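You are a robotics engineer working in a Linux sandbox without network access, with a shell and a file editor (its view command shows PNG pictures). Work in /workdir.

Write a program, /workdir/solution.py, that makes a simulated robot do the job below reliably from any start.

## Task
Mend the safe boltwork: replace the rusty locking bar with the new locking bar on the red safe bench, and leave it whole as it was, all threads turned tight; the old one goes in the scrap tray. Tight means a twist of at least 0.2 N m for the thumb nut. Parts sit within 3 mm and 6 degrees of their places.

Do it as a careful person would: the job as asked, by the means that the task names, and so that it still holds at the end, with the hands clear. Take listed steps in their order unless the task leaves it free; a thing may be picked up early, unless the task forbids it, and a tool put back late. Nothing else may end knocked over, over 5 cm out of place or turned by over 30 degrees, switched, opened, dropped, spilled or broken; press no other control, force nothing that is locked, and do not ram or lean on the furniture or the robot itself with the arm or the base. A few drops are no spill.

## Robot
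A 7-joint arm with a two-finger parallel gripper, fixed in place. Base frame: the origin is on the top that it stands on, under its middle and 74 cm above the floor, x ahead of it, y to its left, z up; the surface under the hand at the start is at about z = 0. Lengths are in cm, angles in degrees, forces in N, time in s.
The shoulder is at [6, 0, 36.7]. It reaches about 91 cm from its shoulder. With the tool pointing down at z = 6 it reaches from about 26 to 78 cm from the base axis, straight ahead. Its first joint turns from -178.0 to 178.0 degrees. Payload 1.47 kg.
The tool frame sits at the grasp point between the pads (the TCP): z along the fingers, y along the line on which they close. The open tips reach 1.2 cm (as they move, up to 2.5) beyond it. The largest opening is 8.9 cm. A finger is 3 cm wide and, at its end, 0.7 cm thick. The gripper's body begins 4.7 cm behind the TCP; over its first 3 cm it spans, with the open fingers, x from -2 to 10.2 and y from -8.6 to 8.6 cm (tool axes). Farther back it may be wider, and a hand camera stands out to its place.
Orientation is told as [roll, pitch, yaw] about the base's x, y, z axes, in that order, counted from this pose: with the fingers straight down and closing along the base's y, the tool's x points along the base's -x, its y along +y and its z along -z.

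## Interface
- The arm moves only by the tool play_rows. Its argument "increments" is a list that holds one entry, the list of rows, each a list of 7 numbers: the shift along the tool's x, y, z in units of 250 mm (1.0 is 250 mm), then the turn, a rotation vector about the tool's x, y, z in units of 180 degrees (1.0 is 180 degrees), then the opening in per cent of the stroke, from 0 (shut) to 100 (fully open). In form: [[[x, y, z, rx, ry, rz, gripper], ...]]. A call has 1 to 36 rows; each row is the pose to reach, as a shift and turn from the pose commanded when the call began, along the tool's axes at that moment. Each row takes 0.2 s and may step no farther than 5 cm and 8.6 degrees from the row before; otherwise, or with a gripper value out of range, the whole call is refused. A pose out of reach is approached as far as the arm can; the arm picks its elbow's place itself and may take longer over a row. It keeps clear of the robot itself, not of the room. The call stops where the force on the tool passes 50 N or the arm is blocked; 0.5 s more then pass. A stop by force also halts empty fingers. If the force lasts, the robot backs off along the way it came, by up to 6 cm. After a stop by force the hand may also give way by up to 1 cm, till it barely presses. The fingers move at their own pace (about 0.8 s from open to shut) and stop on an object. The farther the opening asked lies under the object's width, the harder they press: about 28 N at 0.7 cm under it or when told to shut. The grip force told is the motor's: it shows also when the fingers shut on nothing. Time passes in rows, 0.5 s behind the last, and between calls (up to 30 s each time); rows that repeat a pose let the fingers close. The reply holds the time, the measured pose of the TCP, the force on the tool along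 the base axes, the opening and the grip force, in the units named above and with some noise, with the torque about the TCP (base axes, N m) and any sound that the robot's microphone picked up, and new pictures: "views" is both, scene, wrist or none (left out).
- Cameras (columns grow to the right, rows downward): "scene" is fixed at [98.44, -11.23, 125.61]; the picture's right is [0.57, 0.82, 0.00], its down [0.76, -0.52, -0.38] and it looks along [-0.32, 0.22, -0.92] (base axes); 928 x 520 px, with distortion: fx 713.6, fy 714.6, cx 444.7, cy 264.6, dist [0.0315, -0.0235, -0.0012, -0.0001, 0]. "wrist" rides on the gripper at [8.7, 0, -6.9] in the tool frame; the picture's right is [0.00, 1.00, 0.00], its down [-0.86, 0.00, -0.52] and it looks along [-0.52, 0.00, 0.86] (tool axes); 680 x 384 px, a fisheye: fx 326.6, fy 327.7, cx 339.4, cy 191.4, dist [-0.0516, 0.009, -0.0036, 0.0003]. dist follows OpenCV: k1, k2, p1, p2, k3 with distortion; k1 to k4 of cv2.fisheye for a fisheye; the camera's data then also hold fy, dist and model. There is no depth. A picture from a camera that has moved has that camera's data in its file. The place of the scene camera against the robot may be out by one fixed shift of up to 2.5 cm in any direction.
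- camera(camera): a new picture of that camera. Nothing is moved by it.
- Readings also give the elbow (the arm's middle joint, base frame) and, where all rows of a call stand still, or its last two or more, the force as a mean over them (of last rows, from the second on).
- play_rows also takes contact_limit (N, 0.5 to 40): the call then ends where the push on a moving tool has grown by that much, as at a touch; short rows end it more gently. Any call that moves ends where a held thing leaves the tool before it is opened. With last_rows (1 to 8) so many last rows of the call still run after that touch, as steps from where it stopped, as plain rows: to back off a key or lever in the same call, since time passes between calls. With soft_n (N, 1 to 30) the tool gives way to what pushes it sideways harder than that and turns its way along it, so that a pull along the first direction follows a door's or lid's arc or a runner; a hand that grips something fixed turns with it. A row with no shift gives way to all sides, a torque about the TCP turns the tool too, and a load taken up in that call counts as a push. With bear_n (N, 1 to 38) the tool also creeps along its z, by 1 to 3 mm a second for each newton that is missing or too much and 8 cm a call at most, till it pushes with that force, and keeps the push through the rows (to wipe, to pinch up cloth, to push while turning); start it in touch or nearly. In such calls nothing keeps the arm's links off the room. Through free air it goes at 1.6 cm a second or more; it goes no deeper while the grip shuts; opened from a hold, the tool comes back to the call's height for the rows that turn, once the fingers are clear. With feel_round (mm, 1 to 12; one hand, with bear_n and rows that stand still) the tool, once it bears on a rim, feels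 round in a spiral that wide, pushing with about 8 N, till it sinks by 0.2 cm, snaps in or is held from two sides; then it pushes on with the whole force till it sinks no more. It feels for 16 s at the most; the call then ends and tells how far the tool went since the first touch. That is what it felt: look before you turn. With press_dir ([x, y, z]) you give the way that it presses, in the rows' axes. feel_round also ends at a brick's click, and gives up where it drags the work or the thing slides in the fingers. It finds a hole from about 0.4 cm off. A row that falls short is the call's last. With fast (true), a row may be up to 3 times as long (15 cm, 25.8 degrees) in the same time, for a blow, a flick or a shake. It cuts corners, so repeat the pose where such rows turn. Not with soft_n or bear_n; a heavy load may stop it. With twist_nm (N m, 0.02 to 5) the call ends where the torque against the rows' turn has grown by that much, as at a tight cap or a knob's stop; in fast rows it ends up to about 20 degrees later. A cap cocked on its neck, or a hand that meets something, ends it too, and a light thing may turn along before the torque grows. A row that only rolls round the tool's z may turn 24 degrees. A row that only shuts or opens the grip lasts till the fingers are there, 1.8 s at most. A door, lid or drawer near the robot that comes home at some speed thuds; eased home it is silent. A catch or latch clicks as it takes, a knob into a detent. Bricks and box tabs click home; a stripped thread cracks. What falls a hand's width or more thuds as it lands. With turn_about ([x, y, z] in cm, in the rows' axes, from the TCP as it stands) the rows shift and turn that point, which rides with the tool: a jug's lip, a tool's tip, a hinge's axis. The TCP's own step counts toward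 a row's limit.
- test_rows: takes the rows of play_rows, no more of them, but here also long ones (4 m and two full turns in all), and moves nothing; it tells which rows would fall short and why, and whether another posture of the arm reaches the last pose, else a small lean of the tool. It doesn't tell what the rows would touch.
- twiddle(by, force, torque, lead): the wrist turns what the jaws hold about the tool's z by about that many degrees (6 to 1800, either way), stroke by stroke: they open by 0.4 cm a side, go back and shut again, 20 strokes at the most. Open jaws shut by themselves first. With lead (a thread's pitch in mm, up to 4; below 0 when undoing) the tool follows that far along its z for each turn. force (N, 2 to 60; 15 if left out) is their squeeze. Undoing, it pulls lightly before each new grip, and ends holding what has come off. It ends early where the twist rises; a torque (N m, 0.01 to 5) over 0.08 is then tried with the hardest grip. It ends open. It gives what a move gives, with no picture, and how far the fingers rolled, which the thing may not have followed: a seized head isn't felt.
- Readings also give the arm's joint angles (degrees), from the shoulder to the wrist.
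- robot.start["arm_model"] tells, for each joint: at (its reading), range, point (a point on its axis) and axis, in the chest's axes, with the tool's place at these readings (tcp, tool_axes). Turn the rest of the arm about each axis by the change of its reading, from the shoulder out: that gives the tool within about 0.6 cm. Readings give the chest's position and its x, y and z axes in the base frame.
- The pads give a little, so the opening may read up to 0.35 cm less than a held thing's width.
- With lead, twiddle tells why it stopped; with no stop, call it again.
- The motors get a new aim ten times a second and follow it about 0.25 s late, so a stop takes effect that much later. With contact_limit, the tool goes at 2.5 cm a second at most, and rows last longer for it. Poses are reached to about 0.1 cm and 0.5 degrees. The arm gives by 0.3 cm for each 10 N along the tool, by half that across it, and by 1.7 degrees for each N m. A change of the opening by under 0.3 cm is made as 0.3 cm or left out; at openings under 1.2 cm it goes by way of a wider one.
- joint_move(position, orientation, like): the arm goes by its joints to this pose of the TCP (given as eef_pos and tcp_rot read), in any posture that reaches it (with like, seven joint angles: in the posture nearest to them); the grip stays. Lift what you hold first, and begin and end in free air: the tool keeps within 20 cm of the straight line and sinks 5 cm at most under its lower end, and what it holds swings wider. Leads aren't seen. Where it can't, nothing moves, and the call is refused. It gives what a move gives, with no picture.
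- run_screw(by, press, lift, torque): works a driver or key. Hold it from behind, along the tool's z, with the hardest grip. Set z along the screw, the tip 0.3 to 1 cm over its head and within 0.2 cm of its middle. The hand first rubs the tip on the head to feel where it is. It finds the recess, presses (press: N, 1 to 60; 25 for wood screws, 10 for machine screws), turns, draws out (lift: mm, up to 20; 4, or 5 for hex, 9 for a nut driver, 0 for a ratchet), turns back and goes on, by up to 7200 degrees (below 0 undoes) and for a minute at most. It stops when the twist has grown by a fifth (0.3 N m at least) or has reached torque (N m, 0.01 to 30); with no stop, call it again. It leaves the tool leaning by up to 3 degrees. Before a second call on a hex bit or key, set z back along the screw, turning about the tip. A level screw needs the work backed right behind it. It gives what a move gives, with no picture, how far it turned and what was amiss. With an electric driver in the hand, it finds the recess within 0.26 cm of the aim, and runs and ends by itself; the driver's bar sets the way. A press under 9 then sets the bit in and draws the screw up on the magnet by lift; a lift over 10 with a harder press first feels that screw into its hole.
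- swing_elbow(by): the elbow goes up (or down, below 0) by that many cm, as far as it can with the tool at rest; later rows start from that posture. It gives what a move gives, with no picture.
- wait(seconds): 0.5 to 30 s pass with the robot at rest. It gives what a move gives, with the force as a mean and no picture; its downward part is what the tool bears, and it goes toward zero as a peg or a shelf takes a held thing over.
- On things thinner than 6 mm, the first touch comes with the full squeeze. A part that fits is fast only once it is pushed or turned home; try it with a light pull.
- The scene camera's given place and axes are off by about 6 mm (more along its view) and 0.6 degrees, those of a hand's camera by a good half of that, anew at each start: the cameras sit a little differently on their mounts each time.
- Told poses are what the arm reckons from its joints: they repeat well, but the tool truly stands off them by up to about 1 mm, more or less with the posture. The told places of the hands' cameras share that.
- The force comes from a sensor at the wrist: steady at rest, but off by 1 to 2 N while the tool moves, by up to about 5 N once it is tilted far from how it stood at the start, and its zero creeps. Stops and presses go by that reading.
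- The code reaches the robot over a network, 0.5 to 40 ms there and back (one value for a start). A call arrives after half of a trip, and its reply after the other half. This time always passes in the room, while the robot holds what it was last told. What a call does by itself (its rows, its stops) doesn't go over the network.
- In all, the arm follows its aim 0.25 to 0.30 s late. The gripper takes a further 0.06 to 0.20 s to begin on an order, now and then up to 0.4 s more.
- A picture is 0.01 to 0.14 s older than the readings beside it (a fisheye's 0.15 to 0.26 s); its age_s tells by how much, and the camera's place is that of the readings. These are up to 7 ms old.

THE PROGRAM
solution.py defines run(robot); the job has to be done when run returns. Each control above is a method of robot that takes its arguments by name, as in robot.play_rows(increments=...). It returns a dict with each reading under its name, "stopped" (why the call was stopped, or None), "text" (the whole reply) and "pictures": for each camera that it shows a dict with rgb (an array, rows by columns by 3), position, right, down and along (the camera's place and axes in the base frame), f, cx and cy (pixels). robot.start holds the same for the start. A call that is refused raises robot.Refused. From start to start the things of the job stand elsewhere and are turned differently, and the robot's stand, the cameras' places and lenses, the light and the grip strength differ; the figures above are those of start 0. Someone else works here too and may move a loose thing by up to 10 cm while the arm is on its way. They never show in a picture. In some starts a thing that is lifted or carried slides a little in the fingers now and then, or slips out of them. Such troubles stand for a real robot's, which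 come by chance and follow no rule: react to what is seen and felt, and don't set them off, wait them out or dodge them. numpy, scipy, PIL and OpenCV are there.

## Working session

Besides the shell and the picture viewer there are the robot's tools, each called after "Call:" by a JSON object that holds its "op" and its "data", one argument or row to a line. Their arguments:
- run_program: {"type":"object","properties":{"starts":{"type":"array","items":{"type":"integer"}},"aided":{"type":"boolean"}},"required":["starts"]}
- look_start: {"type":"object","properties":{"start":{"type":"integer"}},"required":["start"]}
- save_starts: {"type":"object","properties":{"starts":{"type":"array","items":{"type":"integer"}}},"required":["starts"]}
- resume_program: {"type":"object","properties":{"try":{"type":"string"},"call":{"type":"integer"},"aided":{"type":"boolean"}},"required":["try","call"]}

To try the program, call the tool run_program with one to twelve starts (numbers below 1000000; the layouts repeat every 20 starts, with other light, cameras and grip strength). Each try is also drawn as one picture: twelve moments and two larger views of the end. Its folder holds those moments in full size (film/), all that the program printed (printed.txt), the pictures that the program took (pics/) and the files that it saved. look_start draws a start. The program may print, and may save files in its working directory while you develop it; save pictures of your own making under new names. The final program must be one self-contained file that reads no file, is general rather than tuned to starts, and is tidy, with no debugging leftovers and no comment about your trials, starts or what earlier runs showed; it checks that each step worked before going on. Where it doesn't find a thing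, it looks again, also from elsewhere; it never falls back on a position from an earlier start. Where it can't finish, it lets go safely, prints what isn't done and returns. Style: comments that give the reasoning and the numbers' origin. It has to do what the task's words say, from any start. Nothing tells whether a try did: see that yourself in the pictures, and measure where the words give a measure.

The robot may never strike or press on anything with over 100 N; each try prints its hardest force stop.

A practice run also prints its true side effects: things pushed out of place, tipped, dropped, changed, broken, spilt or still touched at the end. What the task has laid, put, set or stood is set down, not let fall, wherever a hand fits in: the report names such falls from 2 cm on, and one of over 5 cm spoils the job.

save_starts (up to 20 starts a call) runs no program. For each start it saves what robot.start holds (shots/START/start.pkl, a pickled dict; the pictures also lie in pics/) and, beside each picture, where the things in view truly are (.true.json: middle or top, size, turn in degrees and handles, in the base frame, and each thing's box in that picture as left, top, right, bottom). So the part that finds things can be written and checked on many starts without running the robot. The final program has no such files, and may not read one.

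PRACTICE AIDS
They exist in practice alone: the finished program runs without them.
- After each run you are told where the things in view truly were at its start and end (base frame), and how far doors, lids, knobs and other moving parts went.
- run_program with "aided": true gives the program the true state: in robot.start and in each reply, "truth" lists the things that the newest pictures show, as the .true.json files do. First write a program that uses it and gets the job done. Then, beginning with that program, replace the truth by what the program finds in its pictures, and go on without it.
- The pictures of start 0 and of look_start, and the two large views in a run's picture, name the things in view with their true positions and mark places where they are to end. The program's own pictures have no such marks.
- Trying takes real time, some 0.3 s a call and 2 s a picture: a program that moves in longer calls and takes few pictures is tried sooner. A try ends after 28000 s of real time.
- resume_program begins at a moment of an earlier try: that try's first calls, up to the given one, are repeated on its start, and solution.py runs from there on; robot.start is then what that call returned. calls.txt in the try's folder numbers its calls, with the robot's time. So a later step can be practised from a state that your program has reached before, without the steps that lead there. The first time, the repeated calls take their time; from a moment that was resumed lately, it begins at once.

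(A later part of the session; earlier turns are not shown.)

```bash
cd /workdir && cat src/c_hand.py; cat src/f_job.py
```

```text
# ----------------------------------------------------------------- moving

STROKE = 8.9
SHOULDER = np.array([6.0, 0.0, 36.7])
DOWN = turn(x=180)              # fingers down, the camera on the +x side
TRAVEL_HEIGHT = CASE_TOP + 2.0  # for the lowest point of the empty hand
CARRYING_HEIGHT = 3.8           # clears a bar's pin, wherever on the bench someone has put it
TOUCH = 4.0                     # twice the force sensor's error while the tool moves


def bearing(position):
    return np.degrees(np.arctan2(position[1] - SHOULDER[1], position[0] - SHOULDER[0]))


def tool_pose(position, swing, lean=(0, 0, 0)):
    """The tool with its camera swung round from the side away from the robot, then leant."""
    return pose(position, lean) @ turn(z=bearing(position) + swing) @ DOWN


def swing_and_lean(tool):
    lean = -righting(-tool[:3, 2])
    return wrap(yaw_of(pose(rotvec=-lean) @ tool) - bearing(tool[:3, 3])), lean


def reachable(tool):
    """By the arm's model the sixth joint lies 24.7 behind the TCP and 7.6 off the
    tool's axis, at most 64.9 from the shoulder; the seventh turns 175 either way,
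    of which a leant tool uses up some."""
    wrist = apply(tool, (0, 0, -24.7)) - SHOULDER
    along = wrist @ tool[:3, 2]
    stretch = np.hypot(along, norm(wrist - along * tool[:3, 2]) - 7.6)
    swing, lean = swing_and_lean(tool)
    return 26 < stretch < 64.0 and abs(swing) < 168 - norm(lean) / 2


def within_reach(tool, pivot):
    """A tool pose leant about a point, outward or inward, only as far as reach demands."""
    outward = apply(turn(z=bearing(pivot)), (0, -1, 0))
    for angle in sorted(range(-40, 62, 2), key=abs):
        leant = pose(pivot, angle * outward) @ shift(*-pivot) @ tool
        if reachable(leant):
            return leant
    raise Trouble("a place is out of the arm's reach")


def viewpoint(point, swing, distance, pitch, aside):
    """The tool pose that shows a point mid-picture, or so far aside."""
    in_view = shift(8.7 - 0.52 * distance, aside, -6.9 + 0.86 * distance)  # the camera's place and axis
    return within_reach(tool_pose(point, swing) @ turn(y=pitch) @ inv(in_view), point)


def cloud(boxes, step):
    """Points that fill boxes, no farther apart than a step."""
    def ticks(low, high):
        return np.linspace(low, high, int(np.ceil((high - low) / step)) + 1)

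    return np.array([point for box in boxes
                     for point in itertools.product(ticks(*box[:2]), ticks(*box[2:4]), ticks(*box[4:]))])


@functools.lru_cache(maxsize=None)
def hand_points(width):
    """The hand's bulk in the tool's axes, as traced in side views by the scene camera."""
    half, tip = width / 2, fingertip(width)
    fingers = (both_sides(-1.5, 1.5, half, half + 0.7, tip - 1, tip)
               + both_sides(-1.5, 1.5, half + 1.25, half + 1.25, tip - 4, tip - 1))
    knuckle = [np.interp(width, (0, 2, 3.4, STROKE), values)
               for values in ((5.2, 6.2, 6.9, 8.8), (-3.6, -4.2, -4.7, -6.9))]
    links = [(x, side * y, z) for y, z in np.linspace((half + 1.7, tip - 4.6), knuckle, 10)
             for x in (-0.9, 0, 0.9) for side in (-1, 1)]
    body = [(-2.6, 2.6, -5.2, 5.2, -4.7, -4.7), (-5.6, -3.0, -1.7, 1.7, -12, -8.2),
            (3.0, 11.2, -1.3, 1.3, -10, -6.6), *both_sides(0, 0, knuckle[0], knuckle[0], -9, knuckle[1])]
    wrist = [(x, y, z) for x, y in circle(4.5, sides=12) for z in (-8, -11, -15, -20, -25)]
    return np.vstack([cloud(fingers, 0.5), links, cloud(body, 1.4), wrist])


class Hand:
    """The arm's controls in terms of poses.

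    Rows count from the commanded pose but are worked out from the measured
    one, so each move also makes up for what the last one fell short by.
    """

    def __init__(self, robot):
        self.robot = robot
        self.reading = robot.start
        self.opening = min(self.width, STROKE)
        self.load = None
        self.wood, self.correction = View.WOOD, np.eye(4)

    @property
    def width(self):
        return self.reading["width"]

    @property
    def tool(self):
        told = Rotation.from_euler("xyz", self.reading["tcp_rot"], degrees=True)
        return pose(self.reading["eef_pos"], told.as_rotvec(degrees=True)) @ turn(y=180)

    @property
    def attitude(self):
        """The tool's swing and lean; near a half turn, the last joint tells which way it has swung."""
        swing, lean = swing_and_lean(self.tool)
        last_joint = self.reading["joint angles"][6]
        return wrap(swing + last_joint) - last_joint, lean

    @property
    def twisted(self):
        """Whether the shoulder has turned inside out, as it may when the upper arm passes the vertical."""
        return abs(self.reading["joint angles"][2]) > 100

    def bulk(self):
        """Points of the hand and of what it holds, in the tool's axes."""
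        points = hand_points(round(self.width, 1))
        return np.vstack([points, apply(self.load.held, self.load.points)]) if self.load else points

    def call(self, control, **arguments):
        """Runs one of the robot's controls and returns why it stopped, if it did."""
        try:
            self.reading = getattr(self.robot, control)(**arguments)
        except self.robot.Refused as refusal:
            raise Trouble(f"{control} was refused: {refusal}") from None
        part = self.load
        if part:
            part.place = self.tool @ part.held
            if self.width < 0.3:  # less than any part's thickness
                self.load = None
                raise Trouble(f"the {part.name} has left the fingers")
        return self.reading["stopped"] or ""

    def move(self, *targets, step=4.0, **options):
        """Goes from pose to pose in straight lines; two rows at rest let the arm, 0.3 s late, catch up."""
        path = [self.tool]
        for target in targets:
            start, change = path[-1], inv(path[-1]) @ target
            count = int(max(norm(change[:3, 3]) / step, norm(rotvec_of(change)) / 7.5)) + 1
            path += [start @ pose(change[:3, 3] * share, rotvec_of(change) * share)
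                     for share in np.arange(1, count + 1) / count]
        for first in range(1, len(path), 20):  # so many steps stay under a half turn
            changes = inv(self.tool) @ np.array(path[first:first + 20])
            rows = [np.r_[change[:3, 3] / 25, rotvec_of(change) / 180, 100 * self.opening / STROKE].tolist()
                    for change in changes]
            stopped = self.call("play_rows", increments=[rows + rows[-1:] * 2], **options)
            if stopped:
                return stopped
        return ""

    def reach(self, target, limit=TOUCH):
        """Goes in a straight line on which nothing should be met."""
        for _ in range(2):  # after a press, the first move starts from too deep
            stopped = self.move(target, step=0.5, contact_limit=limit)
            if norm((self.tool - target)[:3, 3]) < 0.4:
                return
            if stopped:
                break
        raise Trouble("the hand was stopped short of its aim")

    def touch_down(self, depth):
        """Sinks at 1 cm a second, which adds at most 8 N while a stop takes effect; tells if it touched."""
        return bool(self.move(shift(z=-depth) @ self.tool, step=0.2, contact_limit=TOUCH))

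    def jaws(self, opening):
        self.opening = min(opening, STROKE)
        if abs(self.opening - self.width) > 0.15:
            self.move(self.tool)

    def release(self, opening):
        self.load = None
        self.jaws(opening)

    def look(self):
        view = View(self.robot.camera(camera="wrist")["pictures"]["wrist"], self.wood, self.correction)
        for side in (0, 180):
            view = view.behind(FINGER, self.tool @ turn(z=side) @ shift(0, self.width / 2, fingertip(self.width)))
        return view

    def unfold(self, target):
        """Goes by the joints into the plain elbow-up posture."""
        told = Rotation.from_matrix((target @ turn(y=180))[:3, :3]).as_euler("xyz", degrees=True)
        posture = [float(bearing(target[:3, 3])), 10, 0, 100, 0, 80, float(-swing_and_lean(target)[0])]
        if self.call("joint_move", position=target[:3, 3].tolist(), orientation=told.tolist(), like=posture):
            raise Trouble("the arm was stopped while changing its posture")
        self.keep_elbow_up()

    def keep_elbow_up(self):
        """Left to itself the elbow wanders sideways, toward the leaflet and the first joint's stop."""
        ahead = bearing(apply(self.tool, (0, 0, -24.7)))
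        if abs(apply(turn(z=-ahead), self.reading["elbow"] - SHOULDER)[1]) > 5:
            self.call("swing_elbow", by=25)

    def cross(self, target, raised):
        """Goes to above the target, with each pose on the way lifted clear by `raised`.

        The swing is changed evenly, so the last joint never runs into its stop.
        """
        start, target = self.tool, raised(target)
        (swing, lean), (end_swing, end_lean) = self.attitude, swing_and_lean(target)
        turning = abs(end_swing - swing + wrap(bearing(target[:3, 3]) - bearing(start[:3, 3])))
        stride = 2 if self.load else 3
        count = int(max(norm((target - start)[:3, 3]) / stride, (turning + norm(end_lean - lean)) / 7)) + 1
        states = np.linspace(np.r_[start[:3, 3], swing, lean], np.r_[target[:3, 3], end_swing, end_lean], count + 1)
        stopped = self.move(*[raised(tool_pose(state[:3], state[3], state[4:])) for state in states[1:]])
        if stopped or norm((self.tool - target)[:3, 3]) > 1.5:
            raise Trouble("the arm didn't get to where it was sent")
        self.keep_elbow_up()


# ---------------------------------------------------------------- the job

LEAD = 1.25         # mm a turn: the nut rises 7 mm in 5.6 turns
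THREAD_START = 0.7  # over its seat a nut rests on the thread, steadied by the stud's plain end
NUT_GRIP = 2.8      # the TCP over a nut's foot, which leaves the fingertips 3 mm over the strap
TIGHT = 0.35        # safely over the 0.2 N m asked for
SQUEEZE = 30


class Job(Handler):
    """The steps.  Each first looks or feels how things stand and returns True
    only if they are as they should be; otherwise it acts and is called again."""

    def steps(self):
        yield "finding the boltwork", self.get_bearings
        for number in (0, 1):
            yield f"taking thumb nut {number + 1} off", lambda n=number: self.take_off(self.bench.nuts[n])
        yield "taking the guide strap off", lambda: self.take_off(self.bench.strap)
        yield "taking the bolt carrier off", lambda: self.take_off(self.bench.carrier)
        yield "laying the rusty bar in the scrap tray", self.scrap_bar
        yield "fitting the new bar", self.fit_bar
        yield "refitting the bolt carrier", lambda: self.fit_plate(self.bench.carrier)
        yield "refitting the guide strap", lambda: self.fit_plate(self.bench.strap)
        for number in (0, 1):
            yield f"tightening thumb nut {number + 1}", lambda n=number: self.fit_nut(self.bench.nuts[n])
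        yield "checking that the rusty bar is still in the tray", self.scrap_bar

    def insist(self, step):
        """Repeats a step until it reports success.

        After trouble, a part left in the fingers is put down to be gripped
        afresh; if trouble goes on, something may have been moved unseen.
        """
        troubles, surveyed = 0, 1
        for _ in range(16):  # a nut that has landed upside down takes some eight rounds
            try:
                if self.hand.load:
                    self.park(self.hand.load)
                if troubles > surveyed and step != self.get_bearings:
                    surveyed = troubles
                    self.survey()
                if step():
                    return
            except Trouble as trouble:
                troubles += 1
                if troubles == 8:
                    raise
                print(f"Trying again: {trouble}.")
        raise Trouble("a part never came to lie right")

    def take_off(self, part):
        self.locate(part)
        if self.bench.on_bench(part):
            return True
        if part.solid is NUT and self.bench.on_stud(part):
            self.run_nut(part, "come off", by=-1800, lead=-LEAD)
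            self.hold(part, shift(z=NUT_GRIP) @ DOWN, 2 * NUT_RADIUS)
        else:
            self.take(part)
        self.park(part)
        return False

    def run_nut(self, nut, ending, **turning):
        """Twiddles a nut along its stud until the robot gives this reason for stopping."""
        hand = self.hand
        hand.jaws(2 * NUT_RADIUS + 1.2)

        def on_nut(swing):
            return tool_pose((*nut.seat[:2, 3], max(nut.place[2, 3], nut.seat[2, 3]) + NUT_GRIP), swing)

        self.travel(on_nut(0))
        for _ in range(6):  # a call makes about 2.5 turns
            stopped = hand.call("twiddle", force=SQUEEZE, **turning)
            hand.opening = hand.width
            if ending in stopped:
                return
            if stopped:
                raise Trouble(f"turning the thumb nut ended early: {stopped}")
            # The strokes let the hand wander by a millimetre, so it is centred again.
            nut.place = fit_pose([hand.look()], NUT, nut.place, (0.02, 0.02, 0.5, 0.1, 0.1, 0.1), (16, 10, 6, 4, 2))
            hand.reach(on_nut(swing_and_lean(hand.tool)[0]))
        raise Trouble("the thumb nut doesn't follow the fingers")

    def scrap_bar(self):
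        bench, bar = self.bench, self.bench.rusty_bar
        self.locate(bench.tray)
        self.locate(bar)
        if bench.in_tray(bar):
            return True
        self.take(bar, bench.tray_places(bar))
        for _ in range(3):
            goal = self.hover(bar, lambda: bench.tray_places(bar))
            if bench.unmoved(bench.tray, self.hand.look()) and self.lay_down(bar, goal, TRAY_FLOOR):
                return False
            self.locate(bench.tray)
        raise Trouble("the rusty bar didn't get down to the tray's floor")

    def fit_bar(self):
        """Polished steel is hard to see in the steel case, so there the bar is checked by touch."""
        bar = self.bench.new_bar
        if self.bench.over_slot(bar):
            self.lift_bar_out()
        self.lay_bar_in()
        if not bar.upright:
            self.roll_bar_upright()
        bar.place = bar.seat
        return self.pinch_pin(7.45, 90)

    def lay_bar_in(self):
        """Lays the new bar in its slot a little forward, as its head clears the stop by only 1 mm."""
        bar = self.bench.new_bar
        self.locate(bar)
        goals = [[(0, bar.seat @ shift(x=forward) @ bar.lie.pose)] for forward in (0.3, 0.7)]
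        self.take(bar, goals[0])
        for options in goals:
            if self.lower(bar, self.hover(bar, options.copy)) > 0.2:
                self.press(soft_n=2)  # the slot's edges guide the round shank in
            if bar.place[2, 3] < bar.seat[2, 3] + 0.3:
                self.let_go(bar)
                return
        raise Trouble("the new bar didn't go down into its slot")

    def lift_bar_out(self):
        """Feels for the new bar in its slot and parks it where it can be seen."""
        bar = self.bench.new_bar
        between_walls = self.fingertips_at(-3.3, 5.4)
        self.rise()
        self.hand.jaws(3.4)
        bar.place = None  # if it isn't there, it has to be sought
        self.travel(between_walls)
        self.grip(bar, inv(between_walls) @ bar.seat @ bar.lie.pose, 2.0, wider=1.0)  # as across its head's corners
        self.park(bar)

    def fingertips_at(self, x, z, yaw=0):
        """The upright tool with its fingertips at this point of the middle slot, closing across it at yaw 0."""
        poses = [self.bench.case @ pose((x, 0, z), (0, 0, yaw + flip)) @ DOWN @ shift(z=-fingertip(1.8))
                 for flip in (0, 180)]
        return min(poses, key=lambda tool: abs(swing_and_lean(tool)[0]))

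    def pinch_pin(self, z, yaw):
        """Shuts the fingertips on the new bar's pin, which draws it to its place; tells whether it was there."""
        hand = self.hand
        self.rise()
        hand.jaws(3.6)
        self.travel(self.fingertips_at(CARRIER_SEAT[0, 3], z, yaw))
        for opening in (2.0, 1.3, 0):  # by stages, so that the pin is pushed and not struck
            hand.jaws(opening)
        found = 0.3 < hand.width < 1.1
        hand.jaws(2.0)
        self.withdraw()
        return found

    def roll_bar_upright(self):
        """Rolls a bar that lies on its side.  In the slot, unlike on the bench, the
        hand can lean by 30 degrees either way; a pinch at the pin does the rest."""
        hand, bar = self.hand, self.bench.new_bar
        upright, toward_pin = self.fingertips_at(-3.3, 5.75), bar.lie.pose[1, 2]

        def leant(angle):
            return bar.seat @ turn(x=toward_pin * angle) @ inv(bar.seat) @ upright

        self.rise()
        hand.jaws(2.9)
        self.travel(leant(-30) @ shift(z=-APPROACH))
        hand.reach(leant(-30))
        self.grip(bar, inv(hand.tool) @ bar.place, 2.0)
        lift = shift(z=0.6)  # the head's corners sweep 0.4 below its faces
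        hand.reach(lift @ leant(-30), limit=12)
        hand.move(*[lift @ leant(angle) for angle in range(-26, 31, 4)], contact_limit=12)
        hand.touch_down(1.0)
        hand.release(2.9)
        bar.place, bar.lie = bar.seat, bar.lies[0]
        self.withdraw()
        self.pinch_pin(7.9, 0)

    def put_on_pins(self, part, goals):
        """Lowers the held part over its pins or studs, feeling round for them if it lands on top."""
        for _ in range(2):
            goal = self.hover(part, goals.copy)
            self.lower(part, goal)
            for manner in ({"soft_n": 2}, {"feel_round": 4}):
                if part.place[2, 3] - goal[2, 3] > 0.25:
                    self.press(**manner)
            if part.place[2, 3] - goal[2, 3] < 0.3:
                self.let_go(part)
                return
        raise Trouble(f"the {part.name} didn't go down onto its seat")

    def fit_plate(self, plate):
        self.locate(plate)
        if self.bench.seated(plate):
            return True
        goals = [(0, plate.seat)]
        self.take(plate, goals)
        self.put_on_pins(plate, goals)
        return False

    def fit_nut(self, nut):
        self.locate(nut)
        if not self.bench.on_stud(nut):
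            if not (nut.upright and self.bench.on_bench(nut)):
                self.take(nut)
                self.park(nut)
                return False
            goals = [(0, nut.seat @ pose((0, 0, THREAD_START), (0, 0, yaw))) for yaw in range(0, 360, 30)]
            self.take(nut, goals)
            self.put_on_pins(nut, goals)
            return False
        self.run_nut(nut, "torque asked for", by=1800, lead=LEAD, torque=TIGHT)
        self.withdraw()
        self.locate(nut)
        if not self.bench.seated(nut):
            raise Trouble("the thumb nut is tight before it is down")
        return True

    def stand_clear(self):
        """Lets down whatever is still held where the hand is, and lifts the hand away."""
        hand = self.hand
        if hand.load:
            hand.touch_down(hand.tool[2, 3])
            hand.release(hand.width + 1)
        hand.move(at_height(hand.tool, max(30, hand.tool[2, 3])))


def run(robot):
    job = Job(robot)
    steps = list(job.steps())
    try:
        while steps:
            job.insist(steps[0][1])
            steps.pop(0)
        print("The boltwork is mended.")
    except Trouble as trouble:
        print(f"Stopped because {trouble}. Not done: {'; '.join(name for name, _ in steps)}.")
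    try:
        job.stand_clear()
    except Trouble as trouble:
        print(f"The hand couldn't be lifted clear: {trouble}.")
```

```bash
cd /workdir && cat src/d_planning.py
```

```text
# --------------------------------------------------------------- planning

APPROACH = 3.5  # from so far back along the tool the fingertips clear anything loose on the bench
MOST_LEAN = 56  # beyond that the wrist comes down among the things on the bench
SURE, LIKELY = 1.05, 0.78  # likeness plus edge strength: a right fit scores 1 to 1.6, a chance match under 0.8


# One way for a part to rest: its pose in a level frame, which is called its stance; the
# headings to try when it is sought; its grips in that frame; and, where the outline leaves
# doubt, spots of its upper face and whether a pin or boss then stands among them.
Lie = collections.namedtuple("Lie", "pose yaws grips top studded", defaults=(None, False))
Grip = collections.namedtuple("Grip", "pose width")
Fit = collections.namedtuple("Fit", "merit score place lie")


class Part:
    """A loose thing: its shape, how it may lie, upright first, and where it was last seen."""

    def __init__(self, name, solid, boxes, lies, seat=None):
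        self.name, self.solid, self.boxes = name, solid, boxes
        self.points = cloud(boxes, 0.7)
        self.lies, self.lie = lies, lies[0]
        self.seat = self.place = seat
        self.held = self.width = None  # in the fingers: its pose in the tool's axes, and how wide it is there

    @property
    def stance(self):
        return self.place @ inv(self.lie.pose)

    @property
    def upright(self):
        return self.lie is self.lies[0]

    def stance_like(self, place):
        """A stance in which the part fills about the same space as at this pose."""
        if self.solid is NUT:
            return shift(*apply(place, NUT_MIDDLE * UP) - NUT_MIDDLE * UP)
        if len(self.lies) == 1:  # a plate's two faces look alike
            return place if place[2, 2] > 0 else place @ pose(PLATE * UP, (180, 0, 0))
        return place @ turn(x=-np.degrees(np.arctan2(place[2, 1], place[2, 2])))

    def lowest(self, place):
        return apply(place, self.solid.points)[:, 2].min()

    def attitudes(self):
        """Poses over the bench to let the held part go in, as (cost, pose): in a lie, or as near as the hand can lean."""
        hanging = moved_to(DOWN @ self.held, 0)
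        fingers = apply(inv(self.held), hand_points(round(self.width + 0.7, 1)))
        options = []
        for rank, lie in enumerate(self.lies):
            needed = righting(apply(hanging, lie.pose[2, :3]))
            heading = yaw_of(pose(rotvec=needed) @ hanging @ inv(lie.pose))
            for share in np.linspace(1, 0, 9):
                place = turn(z=-heading) @ pose(rotvec=share * needed) @ hanging
                fall = max(0, self.lowest(place) - apply(place, fingers)[:, 2].min() - 0.1)
                cost = norm(needed) * (1 - share) / 15 + 2 * fall + 4 * rank * (self.solid is NUT)
                if share * norm(needed) < MOST_LEAN and fall < 1:
                    options.append((cost, shift(z=fall - self.lowest(place)) @ place))
        return options


def pinches(spots, yaws, width, depths, rolls=(0,), offsets=(), frame=np.eye(4)):
    """Grips from above in some frame, as (cost, grip), cheapest first; the plainest costs nothing.

    spots are (cost, point between the pads); the pads' lowest corner reaches a depth below that point.
    """
    grips = []
    ways = [(pitch, 0) for pitch in (0, 10, -10, 20, -20, 30, -30, 38, -38, 46, -46)] + [(0, x) for x in offsets]
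    for (cost, spot), yaw, depth, (pitch, offset), roll in itertools.product(spots, yaws, depths, ways, rolls):
        sine, cosine = np.sin(np.radians(abs(pitch))), np.cos(np.radians(pitch))
        # A pitched pad bears with its low corner, so that corner is brought toward the spot.
        bearing_length = min(3.0, depth / (sine + 1e-9))
        aside = 1.5 - bearing_length / 2
        beyond = (depth - (1.5 - aside) * sine) / cosine
        tool = (frame @ shift(*spot) @ turn(z=yaw) @ turn(x=roll) @ turn(y=pitch) @ DOWN
                @ shift(offset - np.sign(pitch) * aside, 0, beyond - fingertip(width)))
        grips.append((cost + abs(pitch) / 15 + abs(roll) / 10 + abs(offset) + 3 * (1 - depth / depths[0]),
                      Grip(tool, width)))
    return by_cost(grips)


def nut_lies():
    """Upright; with its top toward +x, propped on boss and rim or on its side; and upside down.

    A tipped nut is best taken with the hand leant: set down with the hand
    leant the other way, it has been turned by twice that, 76 degrees at most.
    """
    def preferring(lean, grips):
        return [(cost / 5 + 4 * abs(grip.pose[0, 2] + np.sin(np.radians(lean))), grip) for cost, grip in grips]

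    def tipped(angle):
        return pose((0, 0, NUT_RADIUS), (0, angle, 0)) @ shift(z=-NUT_MIDDLE)

    around, eight_ways, off_centre = range(0, 360, 15), range(0, 360, 45), (1, -1)
    upright = pinches([(0, (0, 0, NUT_HEIGHT))], around, 2.6, (1.3, 0.8), offsets=off_centre)
    by_rim = pinches([(0, (0, 0, NUT_RADIUS))], (0, 180), 2.5, (0.9, 0.5), (0, 20, -20), off_centre)
    # Held 3 mm inside the middle of the pads' edge, it leaves their corners clear of the bench both ways.
    by_rim += [(0, Grip(pose((0, 0, NUT_RADIUS), (0, 38, 0)) @ turn(z=yaw) @ DOWN @ shift(z=0.3 - fingertip(2.5)), 2.5))
               for yaw in (0, 180)]
    by_ends = pinches([(4, (-0.2, 0, NUT_RADIUS + 0.7))], (90, 270), NUT_HEIGHT, (1.2, 0.7), offsets=off_centre)
    on_head = [(cost / 5 + abs(tilt_of(grip.pose @ DOWN) - 38) / 15, grip)
               for cost, grip in pinches([(0, (0, 0, 1.15))], around, 2.5, (1.0, 0.7), offsets=off_centre)]
    by_boss = pinches([(5, (0, 0, NUT_HEIGHT))], around, 1.4, (BOSS - 0.05,), offsets=off_centre)
    radii = (0.6, 0.75, 0.9, 1.05)
    return [Lie(np.eye(4), [0], upright, rings(radii, 0, NUT_HEIGHT)),
            Lie(tipped(47), eight_ways, by_cost(preferring(20, by_rim))),
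            Lie(tipped(90), eight_ways, by_cost(preferring(38, by_rim) + by_ends)),
            Lie(pose((0, 0, NUT_HEIGHT), (0, 180, 0)), [0], by_cost(on_head + by_boss),
                rings(radii, 0, NUT_HEIGHT - BOSS), True)]


def bar_lies():
    """With the pin up, to the right and to the left; a pin that points sideways keeps the fingers off the head."""
    spots = [((x + 0.3) ** 2 / 4, (x, 0, 0)) for x in (-0.3, 0.5, -1.1, 1.7, 3, 4.4, -2.2, -4)]
    anywhere, by_shank = (pinches(some, (0, 180), 2.0, (0.8, 0.6, 0.4), (0, 6, -6, 12, -12, 18, -18))
                          for some in (spots, spots[:-2]))
    top = rings((0.2, 0.35, 0.5, 0.6), PIN_X, 1)
    return [Lie(turn(x=roll), (0, 180), by_shank if roll else anywhere, top, not roll) for roll in (0, 90, -90)]


def plate_lies(along_y, along_x=()):
    """A plate is taken by its edges at these (cost, distance) along its limbs, with
    the fingertips 1 mm over the bench; by its faces only if it stands on edge."""
    grips = (pinches([(cost, (0, y, PLATE)) for cost, y in along_y], (90, 270), 2.2, (0.6, 0.45))
             + pinches([(cost, (x, 0, PLATE)) for cost, x in along_x], (0, 180), 2.0, (0.6, 0.45)))
    for side in (90, -90):
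        grips += pinches([(cost + 6, (0, y, 1.1)) for cost, y in along_y], (90, 270), PLATE, (1.5,),
                         frame=pose((0, 0, PLATE / 2), (0, side, 0)))
        grips += pinches([(cost + 6, (x, 0, 1)) for cost, x in along_x], (0, 180), PLATE, (1.5,),
                         frame=pose((0, 0, PLATE / 2), (side, 0, 0)))
    return [Lie(np.eye(4), [0], by_cost(grips))]


def rings(radii, x, z):
    return np.insert(np.vstack([circle(radius, x) for radius in radii]), 2, z, axis=1)


def cheapest(options, extra_cost):
    """The (total, choice) with the least cost of its own plus extra cost; options come cheapest first."""
    best = (np.inf, None)
    for cost, choice in options:
        if cost >= best[0]:
            break
        best = min(best, (cost + extra_cost(choice), choice), key=lambda pair: pair[0])
    return best


class Bench:
    """What stands where, and which ways that leaves for the hand."""

    def __init__(self, case):
        self.case = case
        self.plan = Plan(case, (-45, 42), (-48, 45), 0.3)
        self.clutter = np.zeros(self.plan.grid.shape[:2], np.float32)
        self.seen = np.zeros(self.clutter.shape, bool)

        # Each part is best held over its centre of mass, the carrier by its stem.
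        nut = [(-1.3, 1.3, -0.6, 0.6, 0, NUT_HEIGHT), (-0.6, 0.6, -1.3, 1.3, 0, NUT_HEIGHT)]
        self.nuts = [Part("thumb nut", NUT, nut, nut_lies(), case @ seat) for seat in NUT_SEATS]
        self.strap = Part("guide strap", STRAP, [(-1.1, 1.1, -7.2, 7.2, 0, PLATE)],
                          plate_lies([(abs(y) / 2, y) for y in range(-6, 7, 2)]), case @ STRAP_SEAT)
        self.carrier = Part("bolt carrier", CARRIER, [(-1.1, 1.1, -6.2, 6.2, 0, PLATE), (-6.2, -1.1, -1, 1, 0, PLATE)],
                            plate_lies([(2, y) for y in (3, -3, 4.7, -4.7)], [(0, -2.9), (1, -4.7)]),
                            case @ CARRIER_SEAT)
        bar = [(-BAR_HALF, BAR_HALF, -1, 1, -1, 1), (PIN_X - 0.4, PIN_X + 0.4, -0.4, 0.4, 1, 2.3)]
        lies = bar_lies()
        self.rusty_bar = Part("rusty locking bar", RUSTY_BAR, bar, lies, case @ BAR_SEAT)
        self.new_bar = Part("new locking bar", NEW_BAR, bar, lies, case @ BAR_SEAT)
        self.new_bar.place = None
        x, y = TRAY_HALF
        self.tray = Part("scrap tray", TRAY, [
            (-x, x, -y, y, 0, TRAY_FLOOR), *both_sides(-x, x, y - TRAY_WALL, y, 0, TRAY_RIM),
            (x - TRAY_WALL, x, -y, y, 0, TRAY_RIM), (-x, TRAY_WALL - x, -y, y, 0, TRAY_RIM)],
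            [Lie(np.eye(4), [0], [])])
        self.parts = [*self.nuts, self.strap, self.carrier, self.rusty_bar, self.new_bar, self.tray]

    def others(self, *parts):
        return [other for other in self.parts if other not in parts and other.place is not None]

    def obstacles(self, part):
        """All known things but this part, as (frame, boxes)."""
        fixed = (self.case, CASE_SHELL + CASE_WORKS + BAR_REST)
        return [fixed] + [(other.place, other.boxes) for other in self.others(part)]

    def on_case(self, place):
        """Nothing that lies on the bench or in the tray has its origin as high as the case's floor."""
        return place[2, 3] > CASE_FLOOR - 0.5

    def seated(self, part):
        """Within two thirds of the 3 mm and 6 degrees allowed; a nut may be turned any way."""
        error = inv(part.seat) @ part.place
        angle = tilt_of(error) if part.solid is NUT else norm(rotvec_of(error))
        return norm(error[:3, 3]) < 0.2 and angle < 4

    def on_stud(self, nut):
        offset = (inv(nut.seat) @ nut.place)[:3, 3]
        return nut.upright and norm(offset[:2]) < 0.4 and -0.4 < offset[2] < 1.0

    def over_slot(self, bar):
        """Whether a bar was last in or above the middle slot, with its weight behind the front wall."""
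        return bar.place is not None and bool(np.all(np.abs((inv(bar.seat) @ bar.place)[:2, 3]) < (4.5, 1)))

    def over_tray(self, part):
        """The share of a part that lies within the tray's rim."""
        if self.tray.place is None:
            return 0.0
        points = apply(inv(self.tray.place) @ part.place, part.points)
        return np.all(np.abs(points[:, :2]) < TRAY_HALF, 1).mean()

    def on_bench(self, part):
        return not self.on_case(part.place) and self.over_tray(part) < 0.25

    def in_tray(self, bar):
        return self.over_tray(bar) == 1 and bar.place[2, 3] < TRAY_FLOOR + 1.4

    def refined(self, part, views, stance, lie):
        """The fit of a part lying so near a stance, leaving out what may cover it."""
        covers = [(other.solid, other.place) for other in self.others(part) if other.stance[2, 3] > stance[2, 3] + 0.5]
        for cover in covers + [(CASE, self.case)] * bool(part is self.new_bar or not self.on_case(stance)):
            views = [view.behind(*cover) for view in views]
        spread = np.array([1, 1, 0.01 if part is self.tray else 0.4, 4, 6, 25 if len(lie.yaws) > 2 else 6])
        if part.solid in (NUT, TRAY):  # free to tilt, a nut's fit would tumble into another lie
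            stance, spread[3:5] = levelled(stance), 0.01
        stance = fit_pose(views, part.solid, stance @ lie.pose, spread, (12, 8, 6, 4, 3, 2), stance) @ inv(lie.pose)
        # The fit is good to 2 mm: a part that near to the bench lies flat on it, and so small a tilt is none.
        resting = at_height(levelled(stance), -part.lowest(lie.pose))
        if apply((stance - resting) @ lie.pose, part.points)[:, 2].mean() < 0.2:
            stance = resting
        elif np.abs(apply(stance - levelled(stance), part.points)).max() < 0.2:
            stance = levelled(stance)
        place = stance @ lie.pose
        score = likeness(views, part.solid, place) + np.mean([edge_strength(v, part.solid, place[None]) for v in views])
        merit = score + 0.02 * (lie is part.lies[0])  # in doubt it is upright
        if lie.top is not None:
            # A bare face is rough by 1 to 3.5 %, one with a pin or boss by 6 % or more.
            rough = min(roughness(view, stance, lie.top) for view in views)
            merit -= 0.3 * abs(ramp(rough, 0.03, 0.07) - lie.studded) * (rough < np.inf)
        return Fit(merit, score, place, lie)

    def guesses(self, part, views, plan):
        """Stances that a part may have, on the bench or dropped onto something, but not in the leaflet's pictures."""
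        for solid, place in [(other.solid, other.place) for other in self.others(part)] + [(CRANK, self.case)]:
            if solid.colour == part.solid.colour:
                views = [view.behind(solid, place) for view in views]
        beside_case = [view.behind(CASE, self.case) for view in views]
        searches = [sightings(beside_case, part.solid, plan, [0])]
        if part is not self.tray:
            views = beside_case if part is self.new_bar else views  # the case is full of steel
            searches += [sightings(views, part.solid, plan, (TRAY_RIM, CASE_FLOOR, CARRIER_SEAT[2, 3], PIN_TOP)),
                         leanings(views, part.solid, plan)]
        stances = []
        for places in searches:
            enough = len(stances) + 2
            for stance in map(part.stance_like, places):
                new = all(norm(apply(stance - other, part.points), axis=1).max() > 1.5 for other in stances)
                if len(stances) < enough and new and self.clutter_under(stance[None, :3, 3])[0] < 10:
                    stances.append(stance)
        return stances

    def adopt(self, part, views, stances, least):
        """Takes the best fit near any of the stances for a part's place, if it scores enough."""
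        fits = []
        for stance in stances:
            in_place = part.solid is NUT and norm((stance - part.seat)[:3, 3]) < 1
            fits += [self.refined(part, views, stance @ turn(z=yaw), lie)
                     for lie in (part.lies[:1] if in_place else part.lies) for yaw in lie.yaws]
        # A fit that began far off may not have settled yet.
        fits += [self.refined(part, views, fit.place @ inv(fit.lie.pose), fit.lie) for fit in by_cost(fits)[-3:]]
        best = max(fits, key=lambda fit: fit.merit, default=None)
        if best is None or best.score < least:
            return False
        reversed_strap = part is self.strap and best.place[:3, 0] @ part.place[:3, 0] < 0  # its two ends look alike
        part.place, part.lie = best.place @ turn(z=180 * reversed_strap), best.lie
        return True

    def confirm(self, part, views):
        """Tells whether the views plainly show a part about where it was, and updates its place."""
        return self.adopt(part, views, [part.stance], SURE)

    def search(self, part, views, plan):
        """Tells whether the views show a part anywhere in a plan, and updates its place."""
        last = [] if part.place is None else [part.stance]
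        return self.adopt(part, views, last + self.guesses(part, views, plan), LIKELY)

    def unmoved(self, part, view):
        """Whether one view, in which the fingers may hide much of it, still shows a part at its place."""
        fit = self.refined(part, [view], part.stance, part.lie)
        return fit.score > 0.5 and norm((fit.place - part.place)[:3, 3]) < 0.9

    def chart(self, views, load):
        """Notes how high things may stand where most views show neither wood nor a known thing.

        A small patch is taken for a small thing.  A large one may be the
        leaflet, which stands beside the case and rises by 2 for each 1 outward.
        """
        plan = self.plan
        points = apply(self.case, np.dstack([plan.grid, np.zeros(self.clutter.shape)]))
        shown, explained = np.zeros((2,) + self.clutter.shape)
        for view in views:
            known = view.mask(CASE, self.case, 6) | (view.colour("wood") > 0.5)
            for part in self.others(load):
                known |= view.mask(part.solid, part.place, 8)
            pixels = view.project(points)
            shown += sample(~view.hidden, pixels)
            explained += sample(known & ~view.hidden, pixels)
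        self.seen = shown > 0.5
        unknown = cv2.morphologyEx(np.uint8(explained < 0.45 * shown), cv2.MORPH_OPEN, np.ones((3, 3)))  # not stains
        patches = cv2.connectedComponents(unknown)[1]
        large = unknown * (np.bincount(patches.ravel())[patches] * plan.cell ** 2 > 60)

        def outward_sum(cells):
            total = np.cumsum(cells, 0, dtype=np.float32) * plan.cell
            return np.abs(total - total[np.argmin(np.abs(plan.ys))])

        behind = outward_sum(outward_sum(large) > 0)
        self.clutter = cv2.dilate(np.minimum(2.5 + 2 * behind, 28) * (unknown + behind > 0), np.ones((3, 3)))

    def clutter_under(self, points):
        return self.plan.read(self.clutter, points)

    def relief(self, part):
        """How high anything but this part stands, cell by cell of the plan."""
        relief = self.clutter
        for frame, boxes in self.obstacles(part):
            for box in boxes:
                corners = apply(frame, cloud([box], 50))
                relief = np.maximum(relief, self.plan.covered(corners) * np.float32(corners[:, 2].max()))
        return relief

    def canopy(self, part):
        """How low a moving hand may come: 1.2 over the relief and 1.5 beside it, sloping off for the arm's lag."""
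        canopy = cv2.dilate(self.relief(part) + 1.2, np.ones((11, 11)))
        for _ in range(18):
            canopy = np.maximum(canopy, cv2.dilate(canopy, np.ones((3, 3))) - 0.4)
        return canopy

    def gap(self, points, part):
        """The least distance from points to anything but the bench's top and the given part, up to 1."""
        clutter = self.clutter_under(points)
        gap = np.min(points[:, 2] - clutter, initial=1.0, where=clutter > 0)
        points = points[points[:, 2] < TRAVEL_HEIGHT]
        for frame, boxes in self.obstacles(part):
            low, high = np.array(boxes)[:, 0::2], np.array(boxes)[:, 1::2]
            local = apply(inv(frame), points)
            local = local[np.all((local > low.min(0) - 1) & (local < high.max(0) + 1), 1), None]
            gap = np.min(norm(np.maximum(np.maximum(low - local, local - high), 0), axis=-1), initial=gap)
        return gap

    def awkwardness(self, tool, part, width):
        """The cost of bringing the hand down to grip a part so wide, and the opening to do it with."""
        back = tool @ shift(z=-APPROACH)
        if tilt_of(tool @ DOWN) > MOST_LEAN or not (reachable(tool) and reachable(back)):
            return np.inf, None
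        shut = apply(tool, hand_points(width))
        if shut[:, 2].min() < 0 or self.gap(shut, part) <= 0:
            return np.inf, None
        way = [tool, tool @ shift(z=-1.2), tool @ shift(z=-2.4), back, shift(z=2) @ back, shift(z=4.5) @ back]

        # In the case all is known to a millimetre; loose things are known less well.
        wanted = 0.25 if tool[2, 3] > BAR_SEAT[2, 3] else 0.5

        def tightness(opening):
            points, gap = hand_points(opening), 1.0
            if apply(tool, points)[:, 2].min() < 0.04:
                return np.inf
            for frame in way:
                gap = min(gap, self.gap(apply(frame, points), part))
                if gap < 0.08:
                    return np.inf
            return 4 * max(0.0, wanted - gap)

        cost, opening = cheapest([(0, round(width + 1.4, 1)), (0.7, round(width + 0.7, 1))], tightness)
        return cost + abs(swing_and_lean(tool)[0]) / 300, opening

    def best_goal(self, part, grip, goals):
        """The (cost, pose) to set a part down at.  The hand may stay 2 mm high, as the part is let down by touch."""
        return cheapest(goals, lambda goal: self.awkwardness(shift(z=0.2) @ goal @ grip.pose, part, grip.width)[0])

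    def best_grip(self, part, goals=()):
        """A grip, in the part's frame, that suits where it lies and, if one does, also where it is to go; or None."""
        def extra_cost(grip):
            cost = self.awkwardness(part.place @ grip.pose, part, grip.width)[0]
            return cost + min(4, self.best_goal(part, grip, goals)[0]) if goals and cost < np.inf else cost

        grips = [(cost, Grip(inv(part.lie.pose) @ grip.pose, grip.width)) for cost, grip in part.lie.grips]
        return cheapest(grips, extra_cost)[1]

    def way_out(self, part, points):
        """Shifts that bring a gripped part out from under the case's edge, or away from its feet."""
        if self.on_case(part.place):
            return []
        lift = 0.5 * UP
        least = min(0.3, self.gap(points + lift, part)) - 0.03
        for distance, angle in [(0, 0), *itertools.product((1.5, 3, 5, 7.5, 10), range(0, 360, 30))]:
            aside = self.case[:3, :3] @ apply(turn(z=angle), (distance, 0, 0))
            if (all(self.gap(points + aside + z * UP, part) > 0.3 for z in range(1, 9))
                    and all(self.gap(points + lift + aside * share, part) > max(least, 0)
                            for share in (0.2, 0.4, 0.6, 0.8, 1))):
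                return [lift, lift + aside] if distance else []
        return []

    def parking(self, part):
        """Free places on the bench as (cost, pose): roomy, near the case and well within reach."""
        room = self.plan.distance_to((self.relief(part) > 0) | ~self.seen)
        looming = cv2.dilate(self.clutter, np.ones((75, 75)))  # within the 11 cm that the camera stands out
        stances = []
        for x, y in self.plan.grid[::5, ::5][room[::5, ::5] > 3]:
            spot = apply(self.case, (x, y, 0))
            # Along the arm, a part can be gripped with the hand leant outward as well;
            # across it, the new bar can be gripped either way round.
            heading = bearing(spot) + 90 * (part in (self.strap, self.new_bar))
            stance = pose(spot, (0, 0, heading))
            spare = self.plan.read(room, apply(stance, part.points)).min()
            radius = norm((spot - SHOULDER)[:2])
            route = [part.seat[:3, 3], *self.way_round(part, part.seat[:3, 3], spot), spot]
            way = norm(np.diff(route, axis=0)[:, :2], axis=1).sum()
            way += 2 * self.plan.read(looming, np.linspace(spot, self.case[:3, 3])).max()
            cost = 0.6 * max(0, 5 - spare) + 0.2 * max(0, radius - 63, 38 - radius) + 0.06 * way
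            if spare > 1.5:
                stances += [(cost, stance @ turn(z=yaw)) for yaw in range(0, 360, 45 if part.solid is NUT else 180)]
        attitudes = part.attitudes()
        return by_cost([(cost + more, stance @ attitude)
                        for cost, stance in by_cost(stances)[:800] for more, attitude in attitudes])

    def tray_places(self, part):
        """Poses of a bar on the tray's floor as (cost, pose); a round bar may go in rolled."""
        inner = np.array(TRAY_HALF) - TRAY_WALL
        goals = []
        for x, y, yaw in itertools.product((0, 1.2, -1.2), (0, 1.2, -1.2, 2.2, -2.2), (0, 15, -15, 30, -30)):
            spare = np.min(inner - np.abs(apply(pose((x, y, 0), (0, 0, yaw)), part.points)[:, :2]))
            for flip, roll, pitch in itertools.product((0, 180), (0, 10, -10, 20, -20, 30, -30), (0, 8, -8, 16, -16)):
                # Leant either way, the bar or the lower finger touches the floor with the bar's middle so much higher.
                higher = max(BAR_HALF * np.sin(np.radians(abs(pitch))), 2.2 * np.sin(np.radians(abs(roll))))
                stance = pose((x, y, TRAY_FLOOR + 1 + higher), (0, 0, yaw + flip)) @ turn(y=pitch) @ turn(x=roll)
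                cost = max(0, 2 - spare) + 2 * higher + (abs(roll) + abs(pitch)) / 50
                if spare > 0.6:
                    goals.append((cost, self.tray.place @ stance @ part.lie.pose))
        return by_cost(goals)

    def way_round(self, part, inner, outer):
        """Places between two others by which a nut or bar passes over the front wall,
        so that it can't fall among the works, and then keeps off the case's overhang."""
        (_, y, _), (outer_x, outer_y, _) = ends = apply(inv(self.case), [inner, outer])
        if part in (self.strap, self.carrier) or off_case(ends[0]) > 0 or off_case(ends[1]) == 0:
            return []
        front = 9 if part.solid is NUT else 12
        corners = [(front, y, 0)] + [(front, 17 * np.sign(outer_y), 0)] * int(outer_x < 4)
        return list(apply(self.case, corners))
```

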